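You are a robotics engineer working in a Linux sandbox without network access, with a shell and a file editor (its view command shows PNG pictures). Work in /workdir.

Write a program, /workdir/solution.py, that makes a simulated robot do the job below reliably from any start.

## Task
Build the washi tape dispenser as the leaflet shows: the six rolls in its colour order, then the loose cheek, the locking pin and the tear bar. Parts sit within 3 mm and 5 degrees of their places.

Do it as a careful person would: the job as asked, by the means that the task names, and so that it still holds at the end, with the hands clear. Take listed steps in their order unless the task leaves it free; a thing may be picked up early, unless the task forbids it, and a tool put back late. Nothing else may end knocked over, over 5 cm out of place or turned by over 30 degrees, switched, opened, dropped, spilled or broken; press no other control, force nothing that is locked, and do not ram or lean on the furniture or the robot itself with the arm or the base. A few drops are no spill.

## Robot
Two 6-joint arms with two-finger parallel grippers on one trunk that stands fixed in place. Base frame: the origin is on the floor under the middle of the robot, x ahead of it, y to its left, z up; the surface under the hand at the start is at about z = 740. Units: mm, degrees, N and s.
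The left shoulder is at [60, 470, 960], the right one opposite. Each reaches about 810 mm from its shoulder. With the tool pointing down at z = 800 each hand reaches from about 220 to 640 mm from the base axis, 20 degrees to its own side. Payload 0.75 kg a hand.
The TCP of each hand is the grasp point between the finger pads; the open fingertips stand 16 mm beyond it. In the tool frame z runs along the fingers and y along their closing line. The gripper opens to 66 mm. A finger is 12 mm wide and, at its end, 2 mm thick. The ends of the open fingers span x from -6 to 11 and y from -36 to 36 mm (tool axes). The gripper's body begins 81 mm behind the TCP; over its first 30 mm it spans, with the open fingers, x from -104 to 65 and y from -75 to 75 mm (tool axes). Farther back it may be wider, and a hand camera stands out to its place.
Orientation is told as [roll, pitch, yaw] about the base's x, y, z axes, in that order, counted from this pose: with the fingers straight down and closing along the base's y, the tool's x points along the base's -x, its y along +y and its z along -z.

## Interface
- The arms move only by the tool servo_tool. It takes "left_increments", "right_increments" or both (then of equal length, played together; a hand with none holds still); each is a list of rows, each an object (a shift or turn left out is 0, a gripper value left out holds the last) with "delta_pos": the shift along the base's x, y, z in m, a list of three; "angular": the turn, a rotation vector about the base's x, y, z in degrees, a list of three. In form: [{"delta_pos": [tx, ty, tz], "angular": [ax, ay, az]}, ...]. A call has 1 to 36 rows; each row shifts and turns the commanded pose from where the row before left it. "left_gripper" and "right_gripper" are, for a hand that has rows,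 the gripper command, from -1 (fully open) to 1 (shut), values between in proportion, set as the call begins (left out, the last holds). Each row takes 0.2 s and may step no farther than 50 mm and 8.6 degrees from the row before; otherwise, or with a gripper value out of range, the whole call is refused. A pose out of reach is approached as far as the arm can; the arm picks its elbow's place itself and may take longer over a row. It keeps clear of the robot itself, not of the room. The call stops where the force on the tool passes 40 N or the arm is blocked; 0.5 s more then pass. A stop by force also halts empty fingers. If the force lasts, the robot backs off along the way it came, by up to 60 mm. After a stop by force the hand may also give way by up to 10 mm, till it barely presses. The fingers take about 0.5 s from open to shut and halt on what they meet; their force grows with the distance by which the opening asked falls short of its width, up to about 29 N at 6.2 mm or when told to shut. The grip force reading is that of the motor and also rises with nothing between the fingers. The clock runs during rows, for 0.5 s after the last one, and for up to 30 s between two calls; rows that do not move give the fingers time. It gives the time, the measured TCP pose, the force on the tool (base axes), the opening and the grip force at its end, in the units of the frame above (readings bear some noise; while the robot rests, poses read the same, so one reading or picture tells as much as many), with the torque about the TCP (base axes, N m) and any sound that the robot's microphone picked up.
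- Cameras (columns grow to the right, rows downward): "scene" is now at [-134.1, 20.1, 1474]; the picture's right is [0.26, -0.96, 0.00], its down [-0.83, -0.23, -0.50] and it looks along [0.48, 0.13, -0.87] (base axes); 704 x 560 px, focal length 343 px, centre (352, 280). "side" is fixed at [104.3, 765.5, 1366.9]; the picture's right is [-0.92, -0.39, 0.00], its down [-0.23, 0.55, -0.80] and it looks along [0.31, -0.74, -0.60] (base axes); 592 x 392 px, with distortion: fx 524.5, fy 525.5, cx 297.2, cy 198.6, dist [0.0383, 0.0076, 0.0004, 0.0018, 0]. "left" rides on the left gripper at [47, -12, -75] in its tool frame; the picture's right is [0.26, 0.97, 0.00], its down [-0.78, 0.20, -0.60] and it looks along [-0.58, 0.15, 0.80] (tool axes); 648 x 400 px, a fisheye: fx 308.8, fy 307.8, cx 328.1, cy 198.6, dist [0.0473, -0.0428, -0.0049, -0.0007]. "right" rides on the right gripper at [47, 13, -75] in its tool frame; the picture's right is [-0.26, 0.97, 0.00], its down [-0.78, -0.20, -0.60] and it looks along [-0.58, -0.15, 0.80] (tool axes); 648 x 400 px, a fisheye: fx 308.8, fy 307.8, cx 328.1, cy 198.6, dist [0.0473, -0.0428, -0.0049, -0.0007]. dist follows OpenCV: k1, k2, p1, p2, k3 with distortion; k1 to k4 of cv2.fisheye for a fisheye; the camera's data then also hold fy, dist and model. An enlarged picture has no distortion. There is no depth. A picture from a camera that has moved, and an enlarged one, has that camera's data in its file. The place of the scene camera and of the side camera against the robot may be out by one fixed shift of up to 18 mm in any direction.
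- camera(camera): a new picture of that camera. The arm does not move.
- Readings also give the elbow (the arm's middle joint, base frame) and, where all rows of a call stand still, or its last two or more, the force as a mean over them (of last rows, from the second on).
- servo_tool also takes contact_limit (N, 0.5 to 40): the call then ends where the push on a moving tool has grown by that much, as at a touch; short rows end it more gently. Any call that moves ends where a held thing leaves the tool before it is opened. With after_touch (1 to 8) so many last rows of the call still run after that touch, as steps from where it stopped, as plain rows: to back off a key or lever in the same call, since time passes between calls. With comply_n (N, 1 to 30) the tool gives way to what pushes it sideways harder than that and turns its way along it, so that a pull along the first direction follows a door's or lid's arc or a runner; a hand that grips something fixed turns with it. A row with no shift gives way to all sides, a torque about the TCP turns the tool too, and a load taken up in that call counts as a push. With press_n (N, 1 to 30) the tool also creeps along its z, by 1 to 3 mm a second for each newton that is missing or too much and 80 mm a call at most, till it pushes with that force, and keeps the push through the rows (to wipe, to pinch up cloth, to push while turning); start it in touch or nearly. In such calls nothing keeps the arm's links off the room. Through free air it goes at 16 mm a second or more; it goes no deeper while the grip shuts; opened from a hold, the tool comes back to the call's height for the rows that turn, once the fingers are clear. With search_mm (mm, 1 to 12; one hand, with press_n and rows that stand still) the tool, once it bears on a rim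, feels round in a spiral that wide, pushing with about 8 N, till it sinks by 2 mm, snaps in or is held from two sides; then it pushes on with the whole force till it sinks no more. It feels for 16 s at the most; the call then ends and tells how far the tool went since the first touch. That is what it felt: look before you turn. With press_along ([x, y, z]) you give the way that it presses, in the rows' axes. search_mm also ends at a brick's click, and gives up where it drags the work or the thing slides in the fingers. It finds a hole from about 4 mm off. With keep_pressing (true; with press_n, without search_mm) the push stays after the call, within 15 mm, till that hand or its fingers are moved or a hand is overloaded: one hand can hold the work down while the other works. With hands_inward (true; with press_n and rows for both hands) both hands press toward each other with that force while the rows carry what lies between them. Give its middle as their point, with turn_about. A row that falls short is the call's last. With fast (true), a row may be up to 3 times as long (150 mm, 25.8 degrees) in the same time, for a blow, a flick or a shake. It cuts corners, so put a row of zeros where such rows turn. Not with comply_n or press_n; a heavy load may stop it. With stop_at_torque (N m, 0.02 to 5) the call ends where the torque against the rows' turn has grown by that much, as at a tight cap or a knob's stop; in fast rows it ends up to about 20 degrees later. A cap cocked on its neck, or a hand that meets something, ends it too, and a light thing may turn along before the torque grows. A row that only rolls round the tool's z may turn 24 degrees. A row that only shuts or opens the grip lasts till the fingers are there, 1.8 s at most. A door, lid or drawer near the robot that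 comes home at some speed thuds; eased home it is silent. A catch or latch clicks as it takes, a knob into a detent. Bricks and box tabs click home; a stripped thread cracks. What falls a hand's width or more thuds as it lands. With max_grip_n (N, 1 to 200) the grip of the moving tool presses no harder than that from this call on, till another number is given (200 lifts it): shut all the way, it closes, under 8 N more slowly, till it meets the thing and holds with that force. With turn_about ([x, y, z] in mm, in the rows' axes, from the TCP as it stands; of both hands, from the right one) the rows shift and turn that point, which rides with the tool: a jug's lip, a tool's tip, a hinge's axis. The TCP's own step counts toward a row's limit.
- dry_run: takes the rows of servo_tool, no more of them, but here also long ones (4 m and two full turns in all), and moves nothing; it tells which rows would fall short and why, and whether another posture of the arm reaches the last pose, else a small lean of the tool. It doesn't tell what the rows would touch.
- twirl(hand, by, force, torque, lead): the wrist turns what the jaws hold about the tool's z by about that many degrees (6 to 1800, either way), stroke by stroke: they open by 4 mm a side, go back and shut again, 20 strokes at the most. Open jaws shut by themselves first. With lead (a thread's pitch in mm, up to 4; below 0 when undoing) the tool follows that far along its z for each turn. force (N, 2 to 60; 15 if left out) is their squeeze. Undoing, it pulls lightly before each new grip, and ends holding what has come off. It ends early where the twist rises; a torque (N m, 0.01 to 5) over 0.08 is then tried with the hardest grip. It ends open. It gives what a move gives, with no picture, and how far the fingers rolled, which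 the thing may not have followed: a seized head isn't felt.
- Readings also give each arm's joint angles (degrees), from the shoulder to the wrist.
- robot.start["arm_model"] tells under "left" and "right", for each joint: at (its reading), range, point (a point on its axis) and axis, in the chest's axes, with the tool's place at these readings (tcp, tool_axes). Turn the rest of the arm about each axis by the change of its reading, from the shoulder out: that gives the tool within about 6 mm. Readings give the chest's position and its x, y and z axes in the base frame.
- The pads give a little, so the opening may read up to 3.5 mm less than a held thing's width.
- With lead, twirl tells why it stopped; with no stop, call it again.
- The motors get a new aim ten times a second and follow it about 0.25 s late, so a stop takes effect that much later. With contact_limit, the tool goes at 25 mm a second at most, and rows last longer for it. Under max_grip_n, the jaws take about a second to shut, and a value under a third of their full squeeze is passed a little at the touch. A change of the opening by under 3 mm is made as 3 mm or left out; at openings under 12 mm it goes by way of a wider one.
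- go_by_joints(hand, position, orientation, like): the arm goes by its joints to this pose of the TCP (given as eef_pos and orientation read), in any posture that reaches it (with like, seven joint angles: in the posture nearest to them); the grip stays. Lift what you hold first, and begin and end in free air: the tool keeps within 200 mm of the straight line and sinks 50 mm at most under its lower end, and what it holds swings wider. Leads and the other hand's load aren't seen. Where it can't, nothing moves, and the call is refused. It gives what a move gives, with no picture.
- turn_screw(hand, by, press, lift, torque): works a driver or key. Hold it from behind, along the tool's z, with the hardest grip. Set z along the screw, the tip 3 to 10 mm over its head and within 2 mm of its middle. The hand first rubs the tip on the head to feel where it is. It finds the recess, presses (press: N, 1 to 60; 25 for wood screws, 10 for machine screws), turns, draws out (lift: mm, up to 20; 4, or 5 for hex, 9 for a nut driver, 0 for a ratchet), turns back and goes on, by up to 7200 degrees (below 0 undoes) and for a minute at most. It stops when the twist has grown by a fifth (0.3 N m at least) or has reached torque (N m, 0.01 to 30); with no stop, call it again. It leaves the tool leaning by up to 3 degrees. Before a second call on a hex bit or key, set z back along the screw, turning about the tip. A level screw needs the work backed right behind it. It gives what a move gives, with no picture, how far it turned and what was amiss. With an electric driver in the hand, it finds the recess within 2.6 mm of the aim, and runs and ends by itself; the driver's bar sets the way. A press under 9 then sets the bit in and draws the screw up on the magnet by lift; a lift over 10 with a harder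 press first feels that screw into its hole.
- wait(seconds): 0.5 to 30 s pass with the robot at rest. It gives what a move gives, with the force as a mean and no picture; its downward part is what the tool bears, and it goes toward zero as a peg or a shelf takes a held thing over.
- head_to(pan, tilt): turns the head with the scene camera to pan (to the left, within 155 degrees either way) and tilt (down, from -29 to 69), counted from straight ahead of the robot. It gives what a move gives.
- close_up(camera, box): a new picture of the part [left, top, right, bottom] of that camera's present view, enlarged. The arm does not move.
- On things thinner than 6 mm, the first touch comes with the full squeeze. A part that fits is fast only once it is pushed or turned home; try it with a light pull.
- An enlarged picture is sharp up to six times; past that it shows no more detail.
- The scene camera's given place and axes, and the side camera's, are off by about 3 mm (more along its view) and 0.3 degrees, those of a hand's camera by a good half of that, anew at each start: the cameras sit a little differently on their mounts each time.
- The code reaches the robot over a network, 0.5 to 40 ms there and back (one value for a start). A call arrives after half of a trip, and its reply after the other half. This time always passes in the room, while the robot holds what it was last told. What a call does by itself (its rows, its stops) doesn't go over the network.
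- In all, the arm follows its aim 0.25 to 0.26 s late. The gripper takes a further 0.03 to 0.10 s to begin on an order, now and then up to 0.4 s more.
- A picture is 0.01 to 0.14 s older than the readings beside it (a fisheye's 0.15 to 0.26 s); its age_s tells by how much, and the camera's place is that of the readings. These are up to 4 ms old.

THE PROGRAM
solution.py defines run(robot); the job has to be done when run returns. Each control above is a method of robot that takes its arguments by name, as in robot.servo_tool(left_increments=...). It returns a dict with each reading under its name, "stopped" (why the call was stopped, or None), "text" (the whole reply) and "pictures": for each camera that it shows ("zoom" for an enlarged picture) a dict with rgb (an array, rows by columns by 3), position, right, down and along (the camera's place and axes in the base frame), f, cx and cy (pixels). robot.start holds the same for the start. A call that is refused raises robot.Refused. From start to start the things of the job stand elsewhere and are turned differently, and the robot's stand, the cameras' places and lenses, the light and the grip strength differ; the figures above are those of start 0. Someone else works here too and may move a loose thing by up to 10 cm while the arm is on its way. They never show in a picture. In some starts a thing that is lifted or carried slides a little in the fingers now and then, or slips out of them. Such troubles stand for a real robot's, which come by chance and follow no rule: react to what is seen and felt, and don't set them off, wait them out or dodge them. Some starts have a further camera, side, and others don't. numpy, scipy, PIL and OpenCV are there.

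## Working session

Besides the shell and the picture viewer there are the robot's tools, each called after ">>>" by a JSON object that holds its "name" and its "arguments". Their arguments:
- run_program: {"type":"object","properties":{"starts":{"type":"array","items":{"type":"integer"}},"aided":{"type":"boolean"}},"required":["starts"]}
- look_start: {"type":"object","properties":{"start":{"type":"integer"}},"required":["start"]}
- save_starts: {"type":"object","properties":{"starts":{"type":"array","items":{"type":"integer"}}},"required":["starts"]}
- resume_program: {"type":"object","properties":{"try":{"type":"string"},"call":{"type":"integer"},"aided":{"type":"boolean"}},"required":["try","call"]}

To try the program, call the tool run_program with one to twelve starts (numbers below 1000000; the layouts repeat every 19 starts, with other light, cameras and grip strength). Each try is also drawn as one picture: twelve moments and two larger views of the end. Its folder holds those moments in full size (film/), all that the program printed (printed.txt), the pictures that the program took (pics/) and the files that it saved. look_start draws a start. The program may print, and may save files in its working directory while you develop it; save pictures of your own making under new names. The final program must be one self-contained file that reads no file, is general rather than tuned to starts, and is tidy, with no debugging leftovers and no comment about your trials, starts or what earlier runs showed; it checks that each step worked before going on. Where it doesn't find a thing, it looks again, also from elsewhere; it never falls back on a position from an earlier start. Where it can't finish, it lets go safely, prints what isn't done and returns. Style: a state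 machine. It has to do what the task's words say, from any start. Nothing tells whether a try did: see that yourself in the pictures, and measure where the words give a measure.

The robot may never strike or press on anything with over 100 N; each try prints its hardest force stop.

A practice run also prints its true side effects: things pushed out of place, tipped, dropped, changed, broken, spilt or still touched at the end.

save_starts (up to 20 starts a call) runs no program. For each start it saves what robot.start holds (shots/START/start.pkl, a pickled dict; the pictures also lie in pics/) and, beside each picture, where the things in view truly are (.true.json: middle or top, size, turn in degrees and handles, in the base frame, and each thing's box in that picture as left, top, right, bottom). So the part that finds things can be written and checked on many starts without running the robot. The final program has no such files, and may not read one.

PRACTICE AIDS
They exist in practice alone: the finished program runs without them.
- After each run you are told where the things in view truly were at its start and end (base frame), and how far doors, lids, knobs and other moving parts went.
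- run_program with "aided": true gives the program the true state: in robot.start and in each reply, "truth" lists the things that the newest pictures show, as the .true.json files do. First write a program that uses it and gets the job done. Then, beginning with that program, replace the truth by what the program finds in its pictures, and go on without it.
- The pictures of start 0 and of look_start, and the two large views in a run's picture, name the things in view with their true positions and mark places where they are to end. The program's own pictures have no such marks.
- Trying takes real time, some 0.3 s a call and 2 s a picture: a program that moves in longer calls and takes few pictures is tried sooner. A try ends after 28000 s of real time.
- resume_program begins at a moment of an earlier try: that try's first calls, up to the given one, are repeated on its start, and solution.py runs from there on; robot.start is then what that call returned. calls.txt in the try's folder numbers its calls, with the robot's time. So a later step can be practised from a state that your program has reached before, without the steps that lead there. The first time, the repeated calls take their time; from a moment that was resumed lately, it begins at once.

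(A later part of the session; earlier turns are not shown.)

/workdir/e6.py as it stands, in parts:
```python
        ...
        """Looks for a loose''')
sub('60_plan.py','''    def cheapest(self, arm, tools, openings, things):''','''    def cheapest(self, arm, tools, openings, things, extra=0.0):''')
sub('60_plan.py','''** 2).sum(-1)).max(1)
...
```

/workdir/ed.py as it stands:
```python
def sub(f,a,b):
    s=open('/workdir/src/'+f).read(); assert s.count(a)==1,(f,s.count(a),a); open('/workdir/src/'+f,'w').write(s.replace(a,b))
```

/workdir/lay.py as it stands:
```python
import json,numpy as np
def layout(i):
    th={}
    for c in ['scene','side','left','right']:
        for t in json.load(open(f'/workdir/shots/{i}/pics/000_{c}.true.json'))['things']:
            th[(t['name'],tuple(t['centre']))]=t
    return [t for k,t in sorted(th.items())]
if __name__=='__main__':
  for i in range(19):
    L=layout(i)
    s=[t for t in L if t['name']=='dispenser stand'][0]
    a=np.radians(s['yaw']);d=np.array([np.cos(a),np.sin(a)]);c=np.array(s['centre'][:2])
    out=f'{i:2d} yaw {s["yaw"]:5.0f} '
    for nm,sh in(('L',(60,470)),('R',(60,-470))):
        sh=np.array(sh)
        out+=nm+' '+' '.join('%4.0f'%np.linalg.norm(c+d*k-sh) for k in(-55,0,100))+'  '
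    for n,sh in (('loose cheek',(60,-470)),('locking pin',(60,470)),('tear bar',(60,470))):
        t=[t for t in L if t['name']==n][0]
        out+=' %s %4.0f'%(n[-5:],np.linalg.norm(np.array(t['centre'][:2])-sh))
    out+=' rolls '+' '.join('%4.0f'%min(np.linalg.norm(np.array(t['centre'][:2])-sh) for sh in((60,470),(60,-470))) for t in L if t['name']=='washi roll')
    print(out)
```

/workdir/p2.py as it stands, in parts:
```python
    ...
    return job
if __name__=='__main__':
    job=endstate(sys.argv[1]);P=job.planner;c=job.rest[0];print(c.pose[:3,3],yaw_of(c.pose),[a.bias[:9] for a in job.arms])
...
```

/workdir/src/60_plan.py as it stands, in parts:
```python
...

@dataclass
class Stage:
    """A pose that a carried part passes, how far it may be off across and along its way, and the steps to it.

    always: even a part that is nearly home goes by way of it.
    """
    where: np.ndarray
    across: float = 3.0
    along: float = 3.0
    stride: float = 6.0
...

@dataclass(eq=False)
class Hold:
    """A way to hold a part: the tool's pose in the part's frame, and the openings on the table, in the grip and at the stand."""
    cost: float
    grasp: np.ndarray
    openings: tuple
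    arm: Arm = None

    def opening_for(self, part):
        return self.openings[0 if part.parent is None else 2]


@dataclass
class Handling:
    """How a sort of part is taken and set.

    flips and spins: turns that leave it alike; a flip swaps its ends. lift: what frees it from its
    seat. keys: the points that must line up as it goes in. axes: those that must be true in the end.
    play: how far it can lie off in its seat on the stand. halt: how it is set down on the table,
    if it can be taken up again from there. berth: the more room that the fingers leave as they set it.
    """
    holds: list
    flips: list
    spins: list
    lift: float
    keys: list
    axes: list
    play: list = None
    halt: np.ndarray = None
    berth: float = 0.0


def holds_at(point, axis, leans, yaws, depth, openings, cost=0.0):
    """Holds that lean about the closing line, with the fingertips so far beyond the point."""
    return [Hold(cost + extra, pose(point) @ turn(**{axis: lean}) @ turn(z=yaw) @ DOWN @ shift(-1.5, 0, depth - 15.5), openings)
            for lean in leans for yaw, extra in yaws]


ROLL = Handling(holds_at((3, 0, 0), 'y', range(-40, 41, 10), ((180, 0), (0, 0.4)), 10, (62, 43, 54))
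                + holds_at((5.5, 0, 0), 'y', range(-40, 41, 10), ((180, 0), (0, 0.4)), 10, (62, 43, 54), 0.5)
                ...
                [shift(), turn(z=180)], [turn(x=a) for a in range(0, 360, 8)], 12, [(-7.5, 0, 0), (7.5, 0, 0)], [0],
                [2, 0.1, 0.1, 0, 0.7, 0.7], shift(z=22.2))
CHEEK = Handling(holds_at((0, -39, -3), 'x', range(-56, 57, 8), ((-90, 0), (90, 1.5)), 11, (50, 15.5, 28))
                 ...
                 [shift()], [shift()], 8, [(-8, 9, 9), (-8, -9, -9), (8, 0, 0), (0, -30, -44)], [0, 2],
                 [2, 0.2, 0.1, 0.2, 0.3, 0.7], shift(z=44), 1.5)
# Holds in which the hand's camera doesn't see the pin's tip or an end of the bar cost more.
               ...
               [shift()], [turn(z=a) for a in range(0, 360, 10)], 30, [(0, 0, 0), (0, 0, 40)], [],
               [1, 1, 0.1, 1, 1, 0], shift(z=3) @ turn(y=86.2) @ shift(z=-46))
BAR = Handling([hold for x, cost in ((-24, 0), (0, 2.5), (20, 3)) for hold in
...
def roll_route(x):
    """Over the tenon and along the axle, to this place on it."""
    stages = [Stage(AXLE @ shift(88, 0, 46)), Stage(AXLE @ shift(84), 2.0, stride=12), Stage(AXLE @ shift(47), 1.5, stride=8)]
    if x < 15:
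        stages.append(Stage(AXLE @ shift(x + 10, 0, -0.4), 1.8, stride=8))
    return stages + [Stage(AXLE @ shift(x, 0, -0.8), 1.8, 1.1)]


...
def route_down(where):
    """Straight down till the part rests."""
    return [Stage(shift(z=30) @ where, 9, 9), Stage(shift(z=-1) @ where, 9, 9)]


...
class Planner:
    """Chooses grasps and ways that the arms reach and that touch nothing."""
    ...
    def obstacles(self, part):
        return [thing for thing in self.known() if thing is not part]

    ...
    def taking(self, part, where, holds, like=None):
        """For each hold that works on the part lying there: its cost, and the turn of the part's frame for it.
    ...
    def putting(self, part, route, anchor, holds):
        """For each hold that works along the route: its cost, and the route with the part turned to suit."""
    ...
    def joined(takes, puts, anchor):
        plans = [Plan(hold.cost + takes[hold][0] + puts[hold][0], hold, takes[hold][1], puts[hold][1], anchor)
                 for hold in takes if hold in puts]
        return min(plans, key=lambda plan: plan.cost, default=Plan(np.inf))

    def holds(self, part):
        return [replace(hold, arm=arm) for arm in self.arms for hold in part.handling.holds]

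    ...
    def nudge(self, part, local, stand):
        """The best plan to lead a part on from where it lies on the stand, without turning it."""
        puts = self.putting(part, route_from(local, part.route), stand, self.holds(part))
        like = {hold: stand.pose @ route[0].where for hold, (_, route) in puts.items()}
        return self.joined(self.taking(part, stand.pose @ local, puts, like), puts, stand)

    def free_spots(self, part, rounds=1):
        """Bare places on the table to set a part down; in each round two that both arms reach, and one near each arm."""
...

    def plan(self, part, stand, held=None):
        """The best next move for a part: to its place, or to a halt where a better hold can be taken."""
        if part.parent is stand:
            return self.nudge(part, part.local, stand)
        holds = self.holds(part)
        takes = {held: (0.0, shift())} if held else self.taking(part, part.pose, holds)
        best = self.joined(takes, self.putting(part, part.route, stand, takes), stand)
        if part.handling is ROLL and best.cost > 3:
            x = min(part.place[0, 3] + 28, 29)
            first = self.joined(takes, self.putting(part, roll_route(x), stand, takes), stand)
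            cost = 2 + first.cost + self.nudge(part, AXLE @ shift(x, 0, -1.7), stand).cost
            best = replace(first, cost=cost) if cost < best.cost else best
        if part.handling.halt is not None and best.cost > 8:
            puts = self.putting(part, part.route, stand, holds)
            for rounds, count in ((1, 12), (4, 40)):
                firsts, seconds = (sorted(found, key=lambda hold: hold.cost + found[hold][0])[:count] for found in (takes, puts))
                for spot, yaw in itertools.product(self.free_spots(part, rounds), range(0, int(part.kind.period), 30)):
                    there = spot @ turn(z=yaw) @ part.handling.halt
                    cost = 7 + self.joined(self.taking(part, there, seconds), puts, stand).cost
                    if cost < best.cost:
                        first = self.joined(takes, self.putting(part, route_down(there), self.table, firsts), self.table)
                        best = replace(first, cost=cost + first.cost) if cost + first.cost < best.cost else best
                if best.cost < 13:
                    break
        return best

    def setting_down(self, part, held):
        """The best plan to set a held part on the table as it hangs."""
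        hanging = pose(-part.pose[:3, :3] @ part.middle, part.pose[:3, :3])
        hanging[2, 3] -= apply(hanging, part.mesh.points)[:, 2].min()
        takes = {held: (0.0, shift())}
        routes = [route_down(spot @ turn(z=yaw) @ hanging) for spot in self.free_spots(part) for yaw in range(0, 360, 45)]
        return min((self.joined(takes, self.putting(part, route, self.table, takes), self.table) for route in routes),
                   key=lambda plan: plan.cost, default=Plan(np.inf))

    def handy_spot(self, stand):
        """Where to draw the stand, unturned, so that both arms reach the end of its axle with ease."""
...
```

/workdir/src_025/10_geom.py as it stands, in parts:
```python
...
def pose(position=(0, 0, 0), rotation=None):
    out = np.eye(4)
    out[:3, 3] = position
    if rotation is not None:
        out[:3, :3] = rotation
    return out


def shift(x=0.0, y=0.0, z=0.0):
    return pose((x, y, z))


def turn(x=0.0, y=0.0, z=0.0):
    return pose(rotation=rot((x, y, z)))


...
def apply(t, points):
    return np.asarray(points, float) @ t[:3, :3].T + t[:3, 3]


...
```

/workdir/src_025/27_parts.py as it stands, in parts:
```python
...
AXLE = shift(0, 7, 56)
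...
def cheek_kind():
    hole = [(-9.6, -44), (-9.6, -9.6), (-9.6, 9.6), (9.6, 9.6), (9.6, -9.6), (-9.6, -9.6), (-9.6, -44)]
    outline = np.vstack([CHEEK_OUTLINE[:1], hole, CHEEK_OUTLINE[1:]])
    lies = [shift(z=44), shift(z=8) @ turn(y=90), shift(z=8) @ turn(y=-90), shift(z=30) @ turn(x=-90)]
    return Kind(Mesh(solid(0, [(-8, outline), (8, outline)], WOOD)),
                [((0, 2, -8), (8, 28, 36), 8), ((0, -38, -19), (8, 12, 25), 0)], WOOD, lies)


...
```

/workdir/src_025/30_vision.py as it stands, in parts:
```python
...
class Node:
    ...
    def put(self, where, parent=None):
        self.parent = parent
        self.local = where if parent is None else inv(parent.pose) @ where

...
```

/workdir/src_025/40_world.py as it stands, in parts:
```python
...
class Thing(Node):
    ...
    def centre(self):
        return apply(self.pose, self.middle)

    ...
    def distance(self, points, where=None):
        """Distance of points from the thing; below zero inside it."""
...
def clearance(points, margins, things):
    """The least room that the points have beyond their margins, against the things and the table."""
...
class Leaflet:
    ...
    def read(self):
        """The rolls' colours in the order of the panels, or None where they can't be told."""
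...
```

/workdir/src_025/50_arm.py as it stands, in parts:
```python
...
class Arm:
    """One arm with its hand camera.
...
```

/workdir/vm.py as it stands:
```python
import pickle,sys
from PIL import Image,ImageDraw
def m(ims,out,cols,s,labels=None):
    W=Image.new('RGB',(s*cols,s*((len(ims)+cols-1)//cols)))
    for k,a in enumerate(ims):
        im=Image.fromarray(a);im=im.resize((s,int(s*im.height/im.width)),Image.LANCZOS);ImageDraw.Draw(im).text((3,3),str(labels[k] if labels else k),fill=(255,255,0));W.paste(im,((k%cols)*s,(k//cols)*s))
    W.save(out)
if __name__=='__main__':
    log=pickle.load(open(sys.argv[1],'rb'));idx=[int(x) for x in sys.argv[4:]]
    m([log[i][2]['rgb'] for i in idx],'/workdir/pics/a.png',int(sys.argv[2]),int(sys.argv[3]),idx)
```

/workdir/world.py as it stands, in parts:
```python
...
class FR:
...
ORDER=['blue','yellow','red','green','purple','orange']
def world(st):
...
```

View /workdir/pics/b.png

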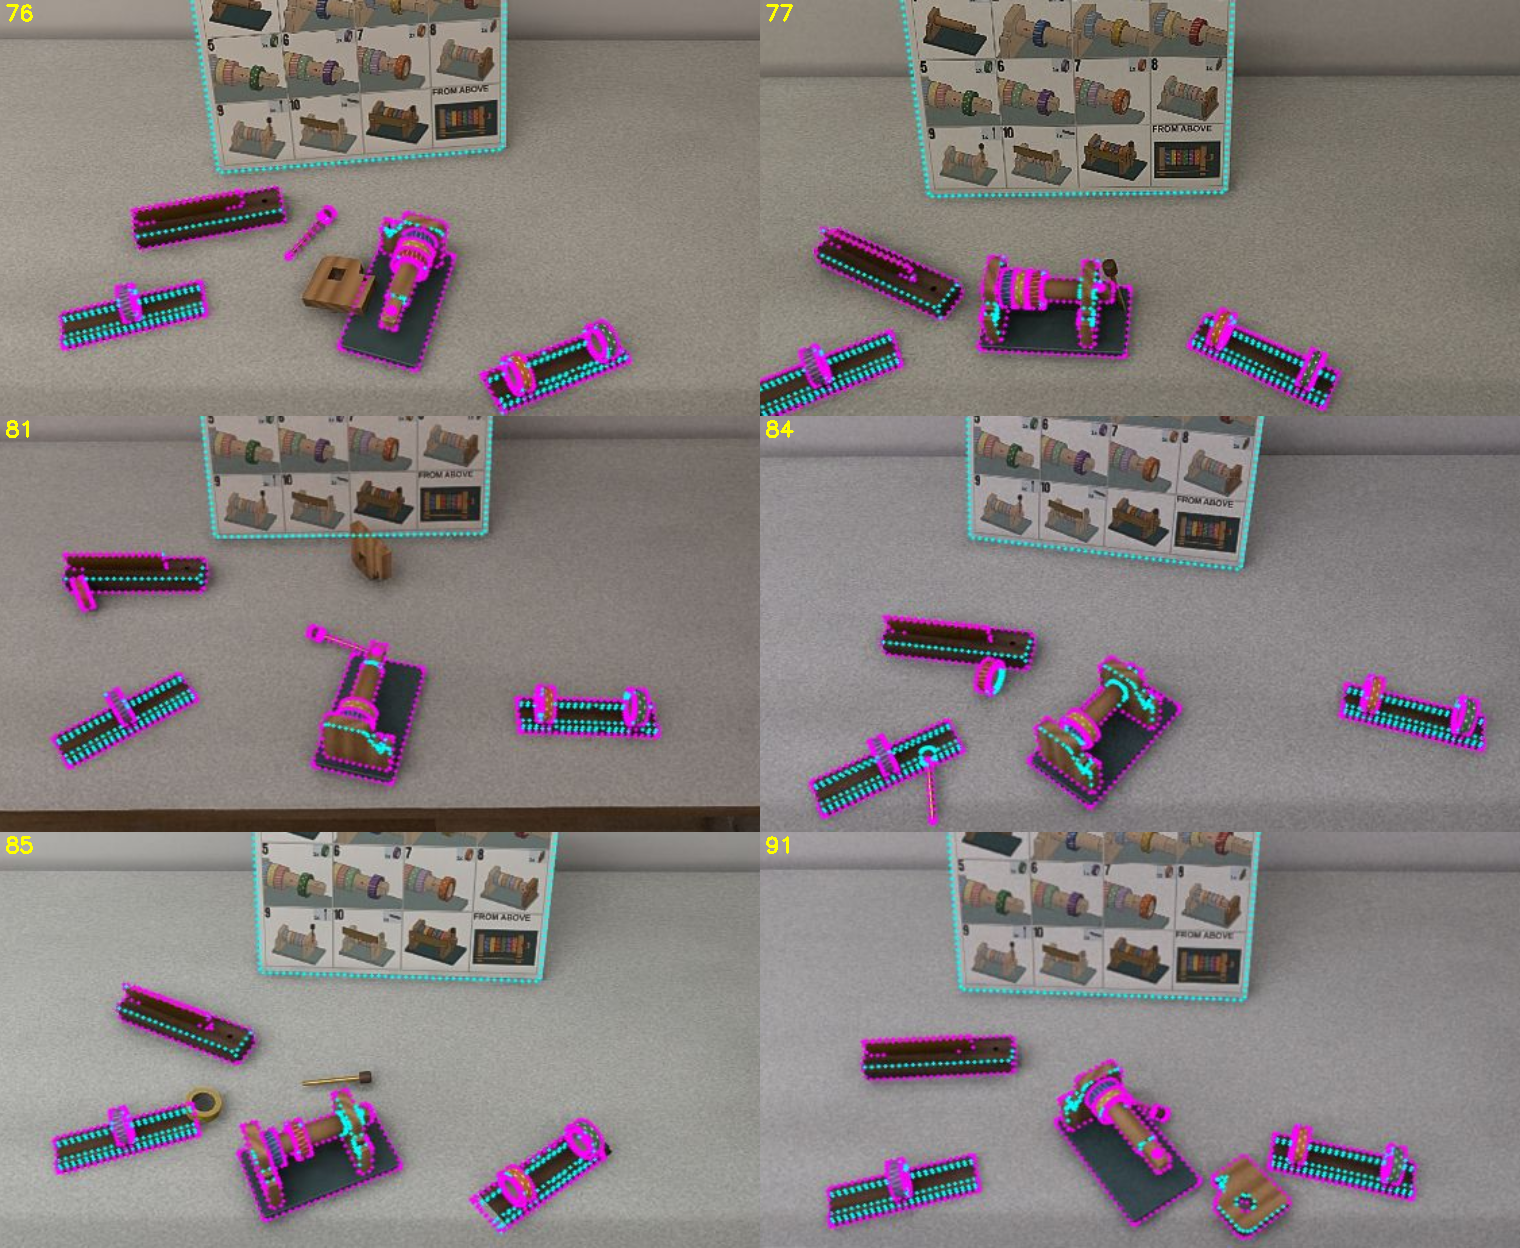

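```bash
cd /workdir && cat world.py load.py; sleep 120; cat p1_new.txt
```

```text
from load import *
from lay import layout
import os,json
class FR:
    def __init__(s,st): s.start=pickle.load(open(f'/workdir/shots/{st}/start.pkl','rb'))
ORDER=['blue','yellow','red','green','purple','orange']
def world(st):
    L=layout(st);get=lambda n:[t for t in L if t['name']==n]
    T={}
    def add(o,t,z,dy=0):
        w=shift(*t['centre'][:2],z)@turn(z=t['yaw']+dy);o.put(w);o.put(pose(np.r_[(np.array(t['centre'])-o.centre)[:2],0])@w);T[o.name]=o;return o
    add(Part('stand',stand_kind(),STAND),get('dispenser stand')[0],740)
    add(Thing('leaflet',leaflet_kind()),(get('leaflet') or [json.load(open('/workdir/leaflets.json')).get(str(st),dict(centre=[900,0,873],yaw=-90))])[0],740)
    add(Part('cheek',cheek_kind(),CHEEK,CHEEK_PLACE,CHEEK_ROUTE),get('loose cheek')[0],784)
    add(Part('pin',pin_kind(),PIN,PIN_PLACE,PIN_ROUTE),get('locking pin')[0],744)
    b=add(Part('bar',bar_kind(),BAR,BAR_PLACE,BAR_ROUTE),get('tear bar')[0],760)
    k=Thing('block',block_kind());k.put(b.pose@shift(22.5,0,-20));T['block']=k
    R=sorted(get('washi roll'),key=lambda t:-t['centre'][1])
    for c,t in zip(['red','purple','yellow','orange','blue','green'],R):
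        i=ORDER.index(c);o=add(Part(c,roll_kind(c),ROLL,ROLL_PLACES[i],roll_route(ROLL_PLACES[i][0,3])),t,767)
        if c in('purple','blue'): k=Thing('rest'+c,rest_kind());k.put(o.pose@shift(z=-27));T[k.name]=k
    k=Thing('deck',deck_kind());k.put(shift(30,0,820));T['deck']=k
    return T
import glob,pickle,time,sys
for f in sorted(glob.glob('/workdir/src/[1-8]*.py')): exec(compile(open(f).read(),f,'exec'))
from PIL import Image
from vm import m as montage
np.set_printoptions(linewidth=200,suppress=True,precision=2)
def overlay(v,things,wanted=None,s=1):
    im=cv2.resize(v.rgb,None,fx=s,fy=s,interpolation=cv2.INTER_CUBIC)
    for c in v.contours(things,wanted or things):
        for p,pl in zip(v.project(apply(c.thing.pose,c.model)),c.plain): cv2.circle(im,tuple(np.round(((p+.5)*s-.5)*8).astype(int).tolist()),7,(0,255,255) if pl else(255,0,255),-1,cv2.LINE_AA,3)
    return im
 0  383  -12   162 | r1.1 l0.9 l0.8 r0.6 l0.6 r0.6 r0.3 l0.4 l0.0 519 537 534 583 8s
 1  354  107   -93 | l2.3 l1.0 l1.3 r2.4 l1.0 l1.1 r1.1 l0.4 l0.0 540 470 572 607 11s
 2  496   44   -81 | r5.3 l7.6l2.4 l8.2l2.8 r2.2 l7.7r2.5 r1.8 r3.8 l6.9 l0.2 686 616 626 630 16s
 3  387  -21   -48 | r1.3 r1.3 lT8.1r0.7 r0.9 r4.3 r1.3 r1.5 r6.6 l0.2 676 625 551 518 20s
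 4  360    0    69 | r5.0l1.1 l0.6 l0.6 r4.5l0.6 l0.6 r6.2 rT11.8l0.1 l0.5 l0.6 112.0 left 0.0 16s
 5  375   15   -15 | r1.9 l2.5 l2.5 r1.5 l2.5 r1.5 r1.3 l1.2 l0.8 97.0 left 0.2 6s
 6  396   57   -44 | r1.8 l4.3l1.0 l4.3l1.0 r1.3 l4.3 r1.2 r1.7 l1.4 l0.0 619 567 620 588 17s
 7  330   15    94 | r4.5l1.2 l0.6 l0.6 r3.0 l0.6 r2.9 rT9.4l0.6 l0.4 l0.0 127.0 left 0.2 10s
 8  375  -15    10 | r4.0 l1.5 l1.6 r2.3 l1.6 r2.3 r1.4 l1.1 l2.8 116.0 left 0.3 7s
 9  360   75   -66 | r1.7 l2.0 l2.0 r1.0 l2.0 r0.9 r0.1 l0.4 l0.0 86.0 left 0.4 7s
10  330  -45    94 | r2.2 l0.9 l0.7 r1.3 l0.6 r1.3 r1.7 l0.4 l0.4 148.0 left 0.7 6s
11  405   75   -76 | r3.0 l2.4 l2.4 r2.2 l2.4 r1.1 r0.4 l0.8 l0.0 94.0 left 0.8 9s
12  330  -45    94 | r2.2 l0.9 l0.8 r1.3 l0.7 r1.3 r3.7 l0.4 l0.4 105.0 right 0.3 7s
13  375  -45   145 | r1.1 l1.3 l1.2 r0.6 l0.7 r0.6 r0.3 l0.6 l0.6 112.0 left 0.9 6s
14  465   15   -19 | r4.0 r2.9 r4.6 r3.3 r3.0 r3.0 r8.2 l8.1 l1.0 55.0 left 0.9 13s
15  375   15  -144 | r1.2 l0.8 l0.8 r0.6 l0.9 r0.6 r1.3 l0.4 l0.0 102.0 left 0.5 8s
16  360  -45    63 | r4.4r1.1 l0.9 l0.7 r2.8 l0.7 r2.8 rT11.4l0.8 l0.4 l5.1 169.0 right 1.6 12s
17  345  -45    82 | rT12.9r3.4 l0.9 l1.7 r2.4 l0.7 l2.7 rT10.1l0.2 l0.4 l1.5 104.0 left 0.2 18s
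18  345  -45   109 | r1.4 l1.1 l0.9 r1.1 l0.6 r1.0 r1.9 l0.4 l0.3 77.0 right 0.2 6s
```

```bash
cd /workdir && python3 - <<'E'
from ed import sub
sub('60_plan.py', '''    play: how far it can lie off in its seat on the stand. halt: how it is set down on the table,
    if it can be taken up again from there. berth: the more room that the fingers leave as they set it.
''', '''    play: how far it can lie off in its seat on the stand. halts: how it may be set down on the table,
    the best first. grabs: further holds, which only serve to shift it when it has fallen.
    berth: the more room that the fingers leave as they set it.
''')
sub('60_plan.py', "    halt: np.ndarray = None\n", "    halts: list = ()\n    grabs: list = ()\n")
sub('60_plan.py', '''ROLL = Handling(''', '''def grabs_at(point, closing, depth, openings, sides=(1,)):
    """Holds that come at the point along x, from these sides, and close along a line at this angle from y."""
    return [replace(hold, grasp=pose(point) @ turn(x=closing) @ hold.grasp) for side in sides
            for hold in holds_at((0, 0, 0), 'y', side * np.array([72, 90, 108]), ((0, 0), (180, 0)), depth, openings, 2)]


ROLL = Handling(''')
sub('60_plan.py', "[2, 0.1, 0.1, 0, 0.7, 0.7], shift(z=22.2))", """[2, 0.1, 0.1, 0, 0.7, 0.7], [shift(z=22.2), shift(z=7.5) @ turn(y=-90)],
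                grabs_at((0, 18.8, 0), 0, 2, (24, 7, 20))
                + holds_at((0, 0, 18.8), 'y', (0,), ((90, 0), (-90, 0)), 9, (36, 14.5, 30), 2))""")
sub('60_plan.py', "[2, 0.2, 0.1, 0.2, 0.3, 0.7], shift(z=44), 1.5)", """[2, 0.2, 0.1, 0.2, 0.3, 0.7], cheek_kind().lies[:3],
                 grabs_at((0, 1.5, 11), 0, 2, (66, 56.5, 66), (1, -1)) + grabs_at((0, 19.8, 0), 0, -1, (30, 20, 28), (1, -1))
                 + grabs_at((0, 0, 18.8), 90, -1, (28, 18, 26), (1, -1)) + grabs_at((0, 0, -26.8), 90, -1, (44, 34, 42), (1, -1)), 1.5)""")
sub('60_plan.py', "[1, 1, 0.1, 1, 1, 0], shift(z=3) @ turn(y=86.2) @ shift(z=-46))", """[1, 1, 0.1, 1, 1, 0], [shift(z=3) @ turn(y=86.2) @ shift(z=-46)],
               grabs_at((0, 0, 84), 0, 3.5, (36, 14, 30)) + grabs_at((0, 0, 62), 0, 3, (24, 5.5, 20)))""")
s=open('src/60_plan.py').read()
a=s.index("        if part.handling.halt is not None and best.cost > 8:"); b=s.index("    def setting_down")
s=s[:a]+'''        if part.handling.halts and best.cost > 8:
            puts = self.putting(part, part.route, stand, holds)
            best = self.by_halt(part, takes, puts, part.handling.halts[:1], 1, 12, best)
            if best.cost > 13:
                takes.update({} if held else self.taking(part, part.pose, self.holds(part, part.handling.grabs)))
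                best = self.by_halt(part, takes, puts, part.handling.halts, 4, 60, best)
        return best

    def by_halt(self, part, takes, puts, halts, rounds, count, best):
        """A plan to a halt from which one of the puts follows, if it beats the best; count holds of each sort are tried."""
        firsts, seconds = (sorted(found, key=lambda hold: hold.cost + found[hold][0])[:count] for found in (takes, puts))
        for halt, spot, yaw in itertools.product(halts, self.free_spots(part, rounds), range(0, int(part.kind.period), 30)):
            there = spot @ turn(z=yaw) @ halt
            cost = 7 + self.joined(self.taking(part, there, seconds), puts, None).cost
            if cost < best.cost:
                first = self.joined(takes, self.putting(part, route_down(there), self.table, firsts), self.table)
                best = replace(first, cost=cost + first.cost) if cost + first.cost < best.cost else best
        return best

'''+s[b:]
s=s.replace('''    def holds(self, part):
        return [replace(hold, arm=arm) for arm in self.arms for hold in part.handling.holds]''','''    def holds(self, part, holds=None):
        return [replace(hold, arm=arm) for arm in self.arms for hold in (part.handling.holds if holds is None else holds)]''')
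open('src/60_plan.py','w').write(s)
E
cat > p3.py <<'E'
from world import *
rng=np.random.default_rng(int(sys.argv[1])); names=sys.argv[2].split(',')
for st in rng.permutation(19)[:int(sys.argv[3])]:
    T=world(st);r=FR(st);arms=[Arm(r,'left'),Arm(r,'right')];P=Planner(arms,lambda:[t for t in T.values() if t.located],lambda p:p[...,0]>250);S=T['stand']
    if st in(5,9): T['leaflet'].put(shift(640,0,740)@turn(z=-90))
    w=P.handy_spot(S)
    if w is not None: S.put(w)
    for n in ORDER+['cheek','pin','bar']:
        p=T[n]
        if n in names:
            home=p.centre
            while 1:
                c=home+(apply(S.pose,(88,7,0))-home)*rng.uniform()+rng.normal(0,35,3);k=rng.integers(1,len(p.kind.lies));w=turn(z=rng.uniform(0,360))@p.kind.lies[k]
                p.put(shift(*(c-apply(w,p.middle))[:2],740)@w)
                if clearance(apply(p.pose,p.cloud)+(0,0,1),0.,P.obstacles(p))>0 and c[0]>270: break
            t0=time.time();out=f'{st:2d} {n:6s} lie{k} {p.centre[:2].round()} gap {min(t.distance(apply(p.pose,p.cloud)).min() for t in P.obstacles(p)):3.0f} '
            for leg in range(4):
                pl=P.plan(p,S)
                if not pl.hold: out+='INF';break
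                out+=pl.hold.arm.name[0]+('T' if pl.anchor is P.table else '')+'%.1f '%pl.cost
                e=pl.anchor.pose@pl.route[-1].where
                if pl.anchor is S: break
                p.put(shift(z=1)@e)
            print(out,'%.0fs'%(time.time()-t0),flush=True)
        p.put(S.pose@p.place,S)
E
(timeout 560 python3 p3.py 1 blue,cheek,pin 8 > p3a.txt 2>&1 &); timeout 560 python3 p3.py 2 red,cheek,pin 8 > p3b.txt 2>&1; cat p3a.txt p3b.txt
```

```text
 1 blue   lie1 [398. -94.] gap  32 l3.3  3s
 1 cheek  lie2 [ 449. -168.] gap  86 rT16.8 r7.8  21s
 1 pin    lie1 [388. 212.] gap   6 INF 18s
10 blue   lie2 [ 428. -155.] gap  11 rT17.7 l8.5  36s
10 cheek  lie3 [ 410. -139.] gap   8 INF 9s
10 pin    lie1 [333.  68.] gap  19 INF 17s
18 blue   lie1 [ 274. -189.] gap   3 r1.4  1s
18 cheek  lie1 [ 503. -198.] gap  35 INF 9s
18 pin    lie1 [505. 117.] gap  39 INF 18s
16 blue   lie1 [ 353. -242.] gap  23 r4.4  1s
16 cheek  lie1 [ 512. -246.] gap  27 rT16.7 l0.8  4s
16 pin    lie1 [430.  70.] gap   3 l6.9  0s
 7 blue   lie1 [ 328. -142.] gap  15 r4.5  2s
 7 cheek  lie3 [ 418. -102.] gap  39 INF 7s
 7 pin    lie1 [419.  77.] gap   0 INF 16s
11 blue   lie1 [436. -51.] gap  25 r2.5  1s
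11 cheek  lie3 [ 380. -156.] gap  71 r4.7  0s
11 pin    lie1 [432. 205.] gap  30 l10.3  1s
12 blue   lie2 [299.  65.] gap   3 l10.2  5s
12 cheek  lie1 [444. -53.] gap  16 INF 8s
12 pin    lie1 [368. 100.] gap  36 INF 18s
17 blue   lie1 [348.  84.] gap  30 l1.2  1s
17 cheek  lie1 [447. -36.] gap   3 INF 9s
17 pin    lie1 [364. 125.] gap  60 l7.4  0s
 6 red    lie2 [458. 100.] gap   3 lT14.1 r1.3  44s
 6 cheek  lie1 [ 530. -243.] gap   7 rT16.4 r1.7  6s
 6 pin    lie1 [546.  17.] gap  22 INF 17s
17 red    lie2 [295. 150.] gap  81 l6.7  3s
17 cheek  lie3 [537. -88.] gap  15 INF 8s
17 pin    lie1 [452. 290.] gap  15 INF 19s
 7 red    lie1 [382. 116.] gap   7 l0.6  1s
 7 cheek  lie3 [ 391. -119.] gap  17 rT13.8 l0.1  8s
 7 pin    lie1 [441.  72.] gap  19 INF 17s
10 red    lie2 [321. 145.] gap  13 l6.8  2s
10 cheek  lie1 [ 490. -210.] gap  51 INF 9s
10 pin    lie1 [401.  83.] gap  42 INF 17s
 2 red    lie2 [587.  -9.] gap  11 INF 21s
 2 cheek  lie3 [ 636. -101.] gap  52 INF 9s
 2 pin    lie1 [526. 188.] gap  22 INF 15s
11 red    lie1 [425. 213.] gap  27 l2.4  1s
11 cheek  lie2 [420. -78.] gap  14 r9.6  1s
11 pin    lie1 [483. -23.] gap   4 INF 15s
 0 red    lie2 [287. 130.] gap  52 lT13.6 l0.8  52s
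 0 cheek  lie3 [ 528. -125.] gap  75 INF 8s
 0 pin    lie1 [361.  99.] gap  36 l7.4  0s
16 red    lie1 [361.  71.] gap   8 l0.7  1s
16 cheek  lie3 [387.  93.] gap  32 INF 4s
16 pin    lie1 [375. 108.] gap   1 INF 15s
```

```bash
cd /workdir && python3 - <<'E'
from ed import sub
sub('60_plan.py', "[shift(z=3) @ turn(y=86.2) @ shift(z=-46)]", "[shift(-46, 0, 3) @ turn(y=86.2)]")
E
cat > p4.py <<'E'
from world import *
def setup(st,upto):
    T=world(st);r=FR(st);arms=[Arm(r,'left'),Arm(r,'right')];P=Planner(arms,lambda:[t for t in T.values() if t.located],lambda p:p[...,0]>250);S=T['stand']
    if st in(5,9): T['leaflet'].put(shift(640,0,740)@turn(z=-90))
    w=P.handy_spot(S)
    if w is not None: S.put(w)
    for n in ORDER+['cheek','pin','bar']:
        if n==upto: return T,P,S,T[n]
        T[n].put(S.pose@T[n].place,S)
if __name__=='__main__':
  for st,xy,k in((18,(503,-198),1),(10,(490,-210),1),(7,(418,-102),3),(0,(528,-125),3)):
    T,P,S,p=setup(st,'cheek');H=P.holds(p);puts=P.putting(p,p.route,S,H)
    print(st,'puts',len(puts),'wide',[(h.arm.name,round(c,1)) for h,(c,_) in puts.items() if h.openings[1]>50], 'spots',[s[:2,3] for s in P.free_spots(p,1)])
    for yaw in range(0,360,60):
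        p.put(shift(*xy,740)@turn(z=yaw)@p.kind.lies[k]);a=P.taking(p,p.pose,H);b=P.taking(p,p.pose,P.holds(p,p.handling.grabs))
        print('  ',yaw,'takes',len(a),'grabs',len(b))
E
python3 p4.py
```

```text
18 puts 17 wide [('left', np.float64(5.9)), ('left', np.float64(3.5))] spots [array([500.,   0.]), array([480.,  40.]), array([360., 140.]), array([ 440., -220.])]
   0 takes 0 grabs 19
   60 takes 0 grabs 20
   120 takes 1 grabs 14
   180 takes 3 grabs 22
   240 takes 3 grabs 18
   300 takes 3 grabs 14
10 puts 16 wide [('left', np.float64(2.3)), ('left', np.float64(2.3)), ('left', np.float64(3.4)), ('left', np.float64(3.4))] spots [array([480.,   0.]), array([480.,  40.]), array([400., 120.]), array([ 480., -300.])]
   0 takes 0 grabs 24
   60 takes 0 grabs 24
   120 takes 3 grabs 18
   180 takes 3 grabs 24
   240 takes 3 grabs 24
   300 takes 3 grabs 18
7 puts 17 wide [('left', np.float64(2.3)), ('left', np.float64(2.2)), ('left', np.float64(3.4)), ('left', np.float64(3.4))] spots [array([480.,   0.]), array([520.,   0.]), array([440., 220.]), array([ 480., -300.])]
   0 takes 7 grabs 0
   60 takes 2 grabs 0
   120 takes 15 grabs 0
   180 takes 15 grabs 0
   240 takes 10 grabs 0
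   300 takes 0 grabs 0
0 puts 22 wide [] spots [array([340., 140.]), array([420., 120.]), array([380., 140.]), array([ 440., -220.])]
   0 takes 0 grabs 0
   60 takes 2 grabs 0
   120 takes 8 grabs 0
   180 takes 15 grabs 0
   240 takes 0 grabs 0
   300 takes 0 grabs 0
```

```bash
cd /workdir && python3 - <<'E'
from ed import sub
s=open('src/60_plan.py').read()
a=s.index("    def plan(self, part, stand, held=None):"); b=s.index("    def setting_down")
s=s[:a]+'''    def halting(self, part, holds, puts, halts, rounds):
        """For each hold that can set the part down where one of the puts can follow: the cost of it all, and the route."""
        out = {}
        for halt, spot, yaw in itertools.product(halts, self.free_spots(part, rounds), range(0, int(part.kind.period), 30)):
            there = spot @ turn(z=yaw) @ halt
            onward = 7 + self.joined(self.taking(part, there, puts), puts, None).cost
            hopeful = [hold for hold in holds if onward < out.get(hold, (np.inf,))[0]]
            for hold, (cost, route) in self.putting(part, route_down(there), self.table, hopeful).items():
                if onward + cost < out.get(hold, (np.inf,))[0]:
                    out[hold] = onward + cost, route
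        return out

    def plan(self, part, stand, held=None):
        """The best next move for a part: to its place, or to a halt where a better hold can be taken."""
        if part.parent is stand:
            return self.nudge(part, part.local, stand)
        holds, halts = self.holds(part), part.handling.halts
        takes = {held: (0.0, shift())} if held else self.taking(part, part.pose, holds)
        best = self.joined(takes, self.putting(part, part.route, stand, takes), stand)
        if part.handling is ROLL and best.cost > 3:
            x = min(part.place[0, 3] + 28, 29)
            first = self.joined(takes, self.putting(part, roll_route(x), stand, takes), stand)
            best = min(best, replace(first, cost=2 + first.cost + self.nudge(part, AXLE @ shift(x, 0, -1.7), stand).cost))
        if not halts or best.cost <= 8:
            return best

        def few(found, count):
            return dict(sorted(found.items(), key=lambda item: item[0].cost + item[1][0])[:count])

        def by_halt(count, halts, rounds):
            return self.joined(takes, self.halting(part, few(takes, count), few(puts, count), halts, rounds), self.table)

        puts = self.putting(part, part.route, stand, holds)
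        best = min(best, by_halt(12, halts[:1], 1))
        if best.cost > 13:
            takes.update({} if held else self.taking(part, part.pose, self.holds(part, part.handling.grabs)))
            best = min(best, by_halt(30, halts, 3))
        if best.hold is None and takes:
            puts = self.halting(part, holds, few(puts, 30), halts[:1], 2)
            best = by_halt(30, halts, 3)
        return best

'''+s[b:]
s=s.replace('''@dataclass
class Plan:
    """How a part is held, the turn of its frame that goes with it, and its route in the anchor's frame."""
    cost: float
    hold: Hold = None
    relabel: np.ndarray = None
    route: list = None
    anchor: Node = None
''','''@dataclass(eq=False)
class Plan:
    """How a part is held, the turn of its frame that goes with it, and its route in the anchor's frame."""
    cost: float
    hold: Hold = None
    relabel: np.ndarray = None
    route: list = None
    anchor: Node = None

    def __lt__(self, other):
        return self.cost < other.cost
''')
s=s.replace("return min(plans, key=lambda plan: plan.cost, default=Plan(np.inf))","return min(plans, default=Plan(np.inf))")
s=s.replace("""for route in routes),
                   key=lambda plan: plan.cost, default=Plan(np.inf))""","""for route in routes),
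                   default=Plan(np.inf))""")
s=s.replace("cheek_kind().lies[:3],","cheek_kind().lies,")
s=s.replace("(44, 34, 42), (1, -1)), 1.5)","""(44, 34, 42), (1, -1))
                 + holds_at((0, -41, -20), 'x', (72, 90, 108), ((90, 0), (-90, 0)), 9, (40, 15.5, 28), 2), 1.5)""")
open('src/60_plan.py','w').write(s)
E
(timeout 1500 python3 p3.py 1 blue,cheek,pin 8 > p3a.txt 2>&1 &); timeout 570 python3 p3.py 2 red,cheek,pin 8 > p3b.txt 2>&1; cat p3a.txt p3b.txt
```

```text
 1 blue   lie1 [398. -94.] gap  32 l3.3  3s
 1 cheek  lie2 [ 449. -168.] gap  86 rT16.8 r7.8  15s
 1 pin    lie1 [388. 212.] gap   6 INF 13s
10 blue   lie2 [ 428. -155.] gap  11 rT17.7 l8.5  26s
10 cheek  lie3 [ 410. -139.] gap   8 rT20.9 rT11.9 l0.1  35s
10 pin    lie1 [333.  68.] gap  19 lT17.2 l6.7  14s
18 blue   lie1 [ 274. -189.] gap   3 r1.4  1s
18 cheek  lie1 [ 503. -198.] gap  35 INF 38s
18 pin    lie1 [505. 117.] gap  39 lT16.8 r6.7  14s
16 blue   lie1 [ 353. -242.] gap  23 r4.4  1s
16 cheek  lie1 [ 512. -246.] gap  27 rT16.7 l0.8  3s
16 pin    lie1 [430.  70.] gap   3 l6.9  0s
 7 blue   lie1 [ 328. -142.] gap  15 r4.5  2s
 7 cheek  lie3 [ 418. -102.] gap  39 rT16.4 l6.8  6s
 7 pin    lie1 [419.  77.] gap   0 lT18.1 l6.7  12s
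11 blue   lie1 [436. -51.] gap  25 r2.5  1s
11 cheek  lie3 [ 380. -156.] gap  71 r4.7  0s
11 pin    lie1 [432. 205.] gap  30 l10.3  1s
12 blue   lie2 [299.  65.] gap   3 l10.2  5s
12 cheek  lie1 [444. -53.] gap  16 INF 36s
12 pin    lie1 [368. 100.] gap  36 lT15.9 l6.7  18s
17 blue   lie1 [348.  84.] gap  30 l1.2  1s
17 cheek  lie1 [447. -36.] gap   3 INF 53s
17 pin    lie1 [364. 125.] gap  60 l7.4  0s
 6 red    lie2 [458. 100.] gap   3 lT14.1 r1.3  38s
 6 cheek  lie1 [ 530. -243.] gap   7 rT16.4 r1.7  5s
 6 pin    lie1 [546.  17.] gap  22 INF 12s
17 red    lie2 [295. 150.] gap  81 l6.7  3s
17 cheek  lie3 [537. -88.] gap  15 rT21.8 lT11.7 l0.2  50s
17 pin    lie1 [452. 290.] gap  15 lT15.9 l6.7  14s
 7 red    lie1 [382. 116.] gap   7 l0.6  1s
 7 cheek  lie3 [ 391. -119.] gap  17 rT13.8 l0.1  8s
 7 pin    lie1 [441.  72.] gap  19 lT15.9 l6.7  13s
10 red    lie2 [321. 145.] gap  13 l6.8  2s
10 cheek  lie1 [ 490. -210.] gap  51 INF 34s
10 pin    lie1 [401.  83.] gap  42 lT15.9 l6.7  14s
 2 red    lie2 [587.  -9.] gap  11 INF 15s
 2 cheek  lie3 [ 636. -101.] gap  52 INF 9s
 2 pin    lie1 [526. 188.] gap  22 lT15.9 r6.7  12s
11 red    lie1 [425. 213.] gap  27 l2.4  2s
11 cheek  lie2 [420. -78.] gap  14 r9.6  2s
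11 pin    lie1 [483. -23.] gap   4 rT19.8 r6.7  12s
 0 red    lie2 [287. 130.] gap  52 lT13.6 l0.8  29s
 0 cheek  lie3 [ 528. -125.] gap  75 rT14.5 l4.8  10s
 0 pin    lie1 [361.  99.] gap  36 l7.4  0s
16 red    lie1 [361.  71.] gap   8 l0.7  1s
16 cheek  lie3 [387.  93.] gap  32 lT21.3 lT12.3 l0.8  21s
16 pin    lie1 [375. 108.] gap   1 lT15.9 l6.7  12s
```

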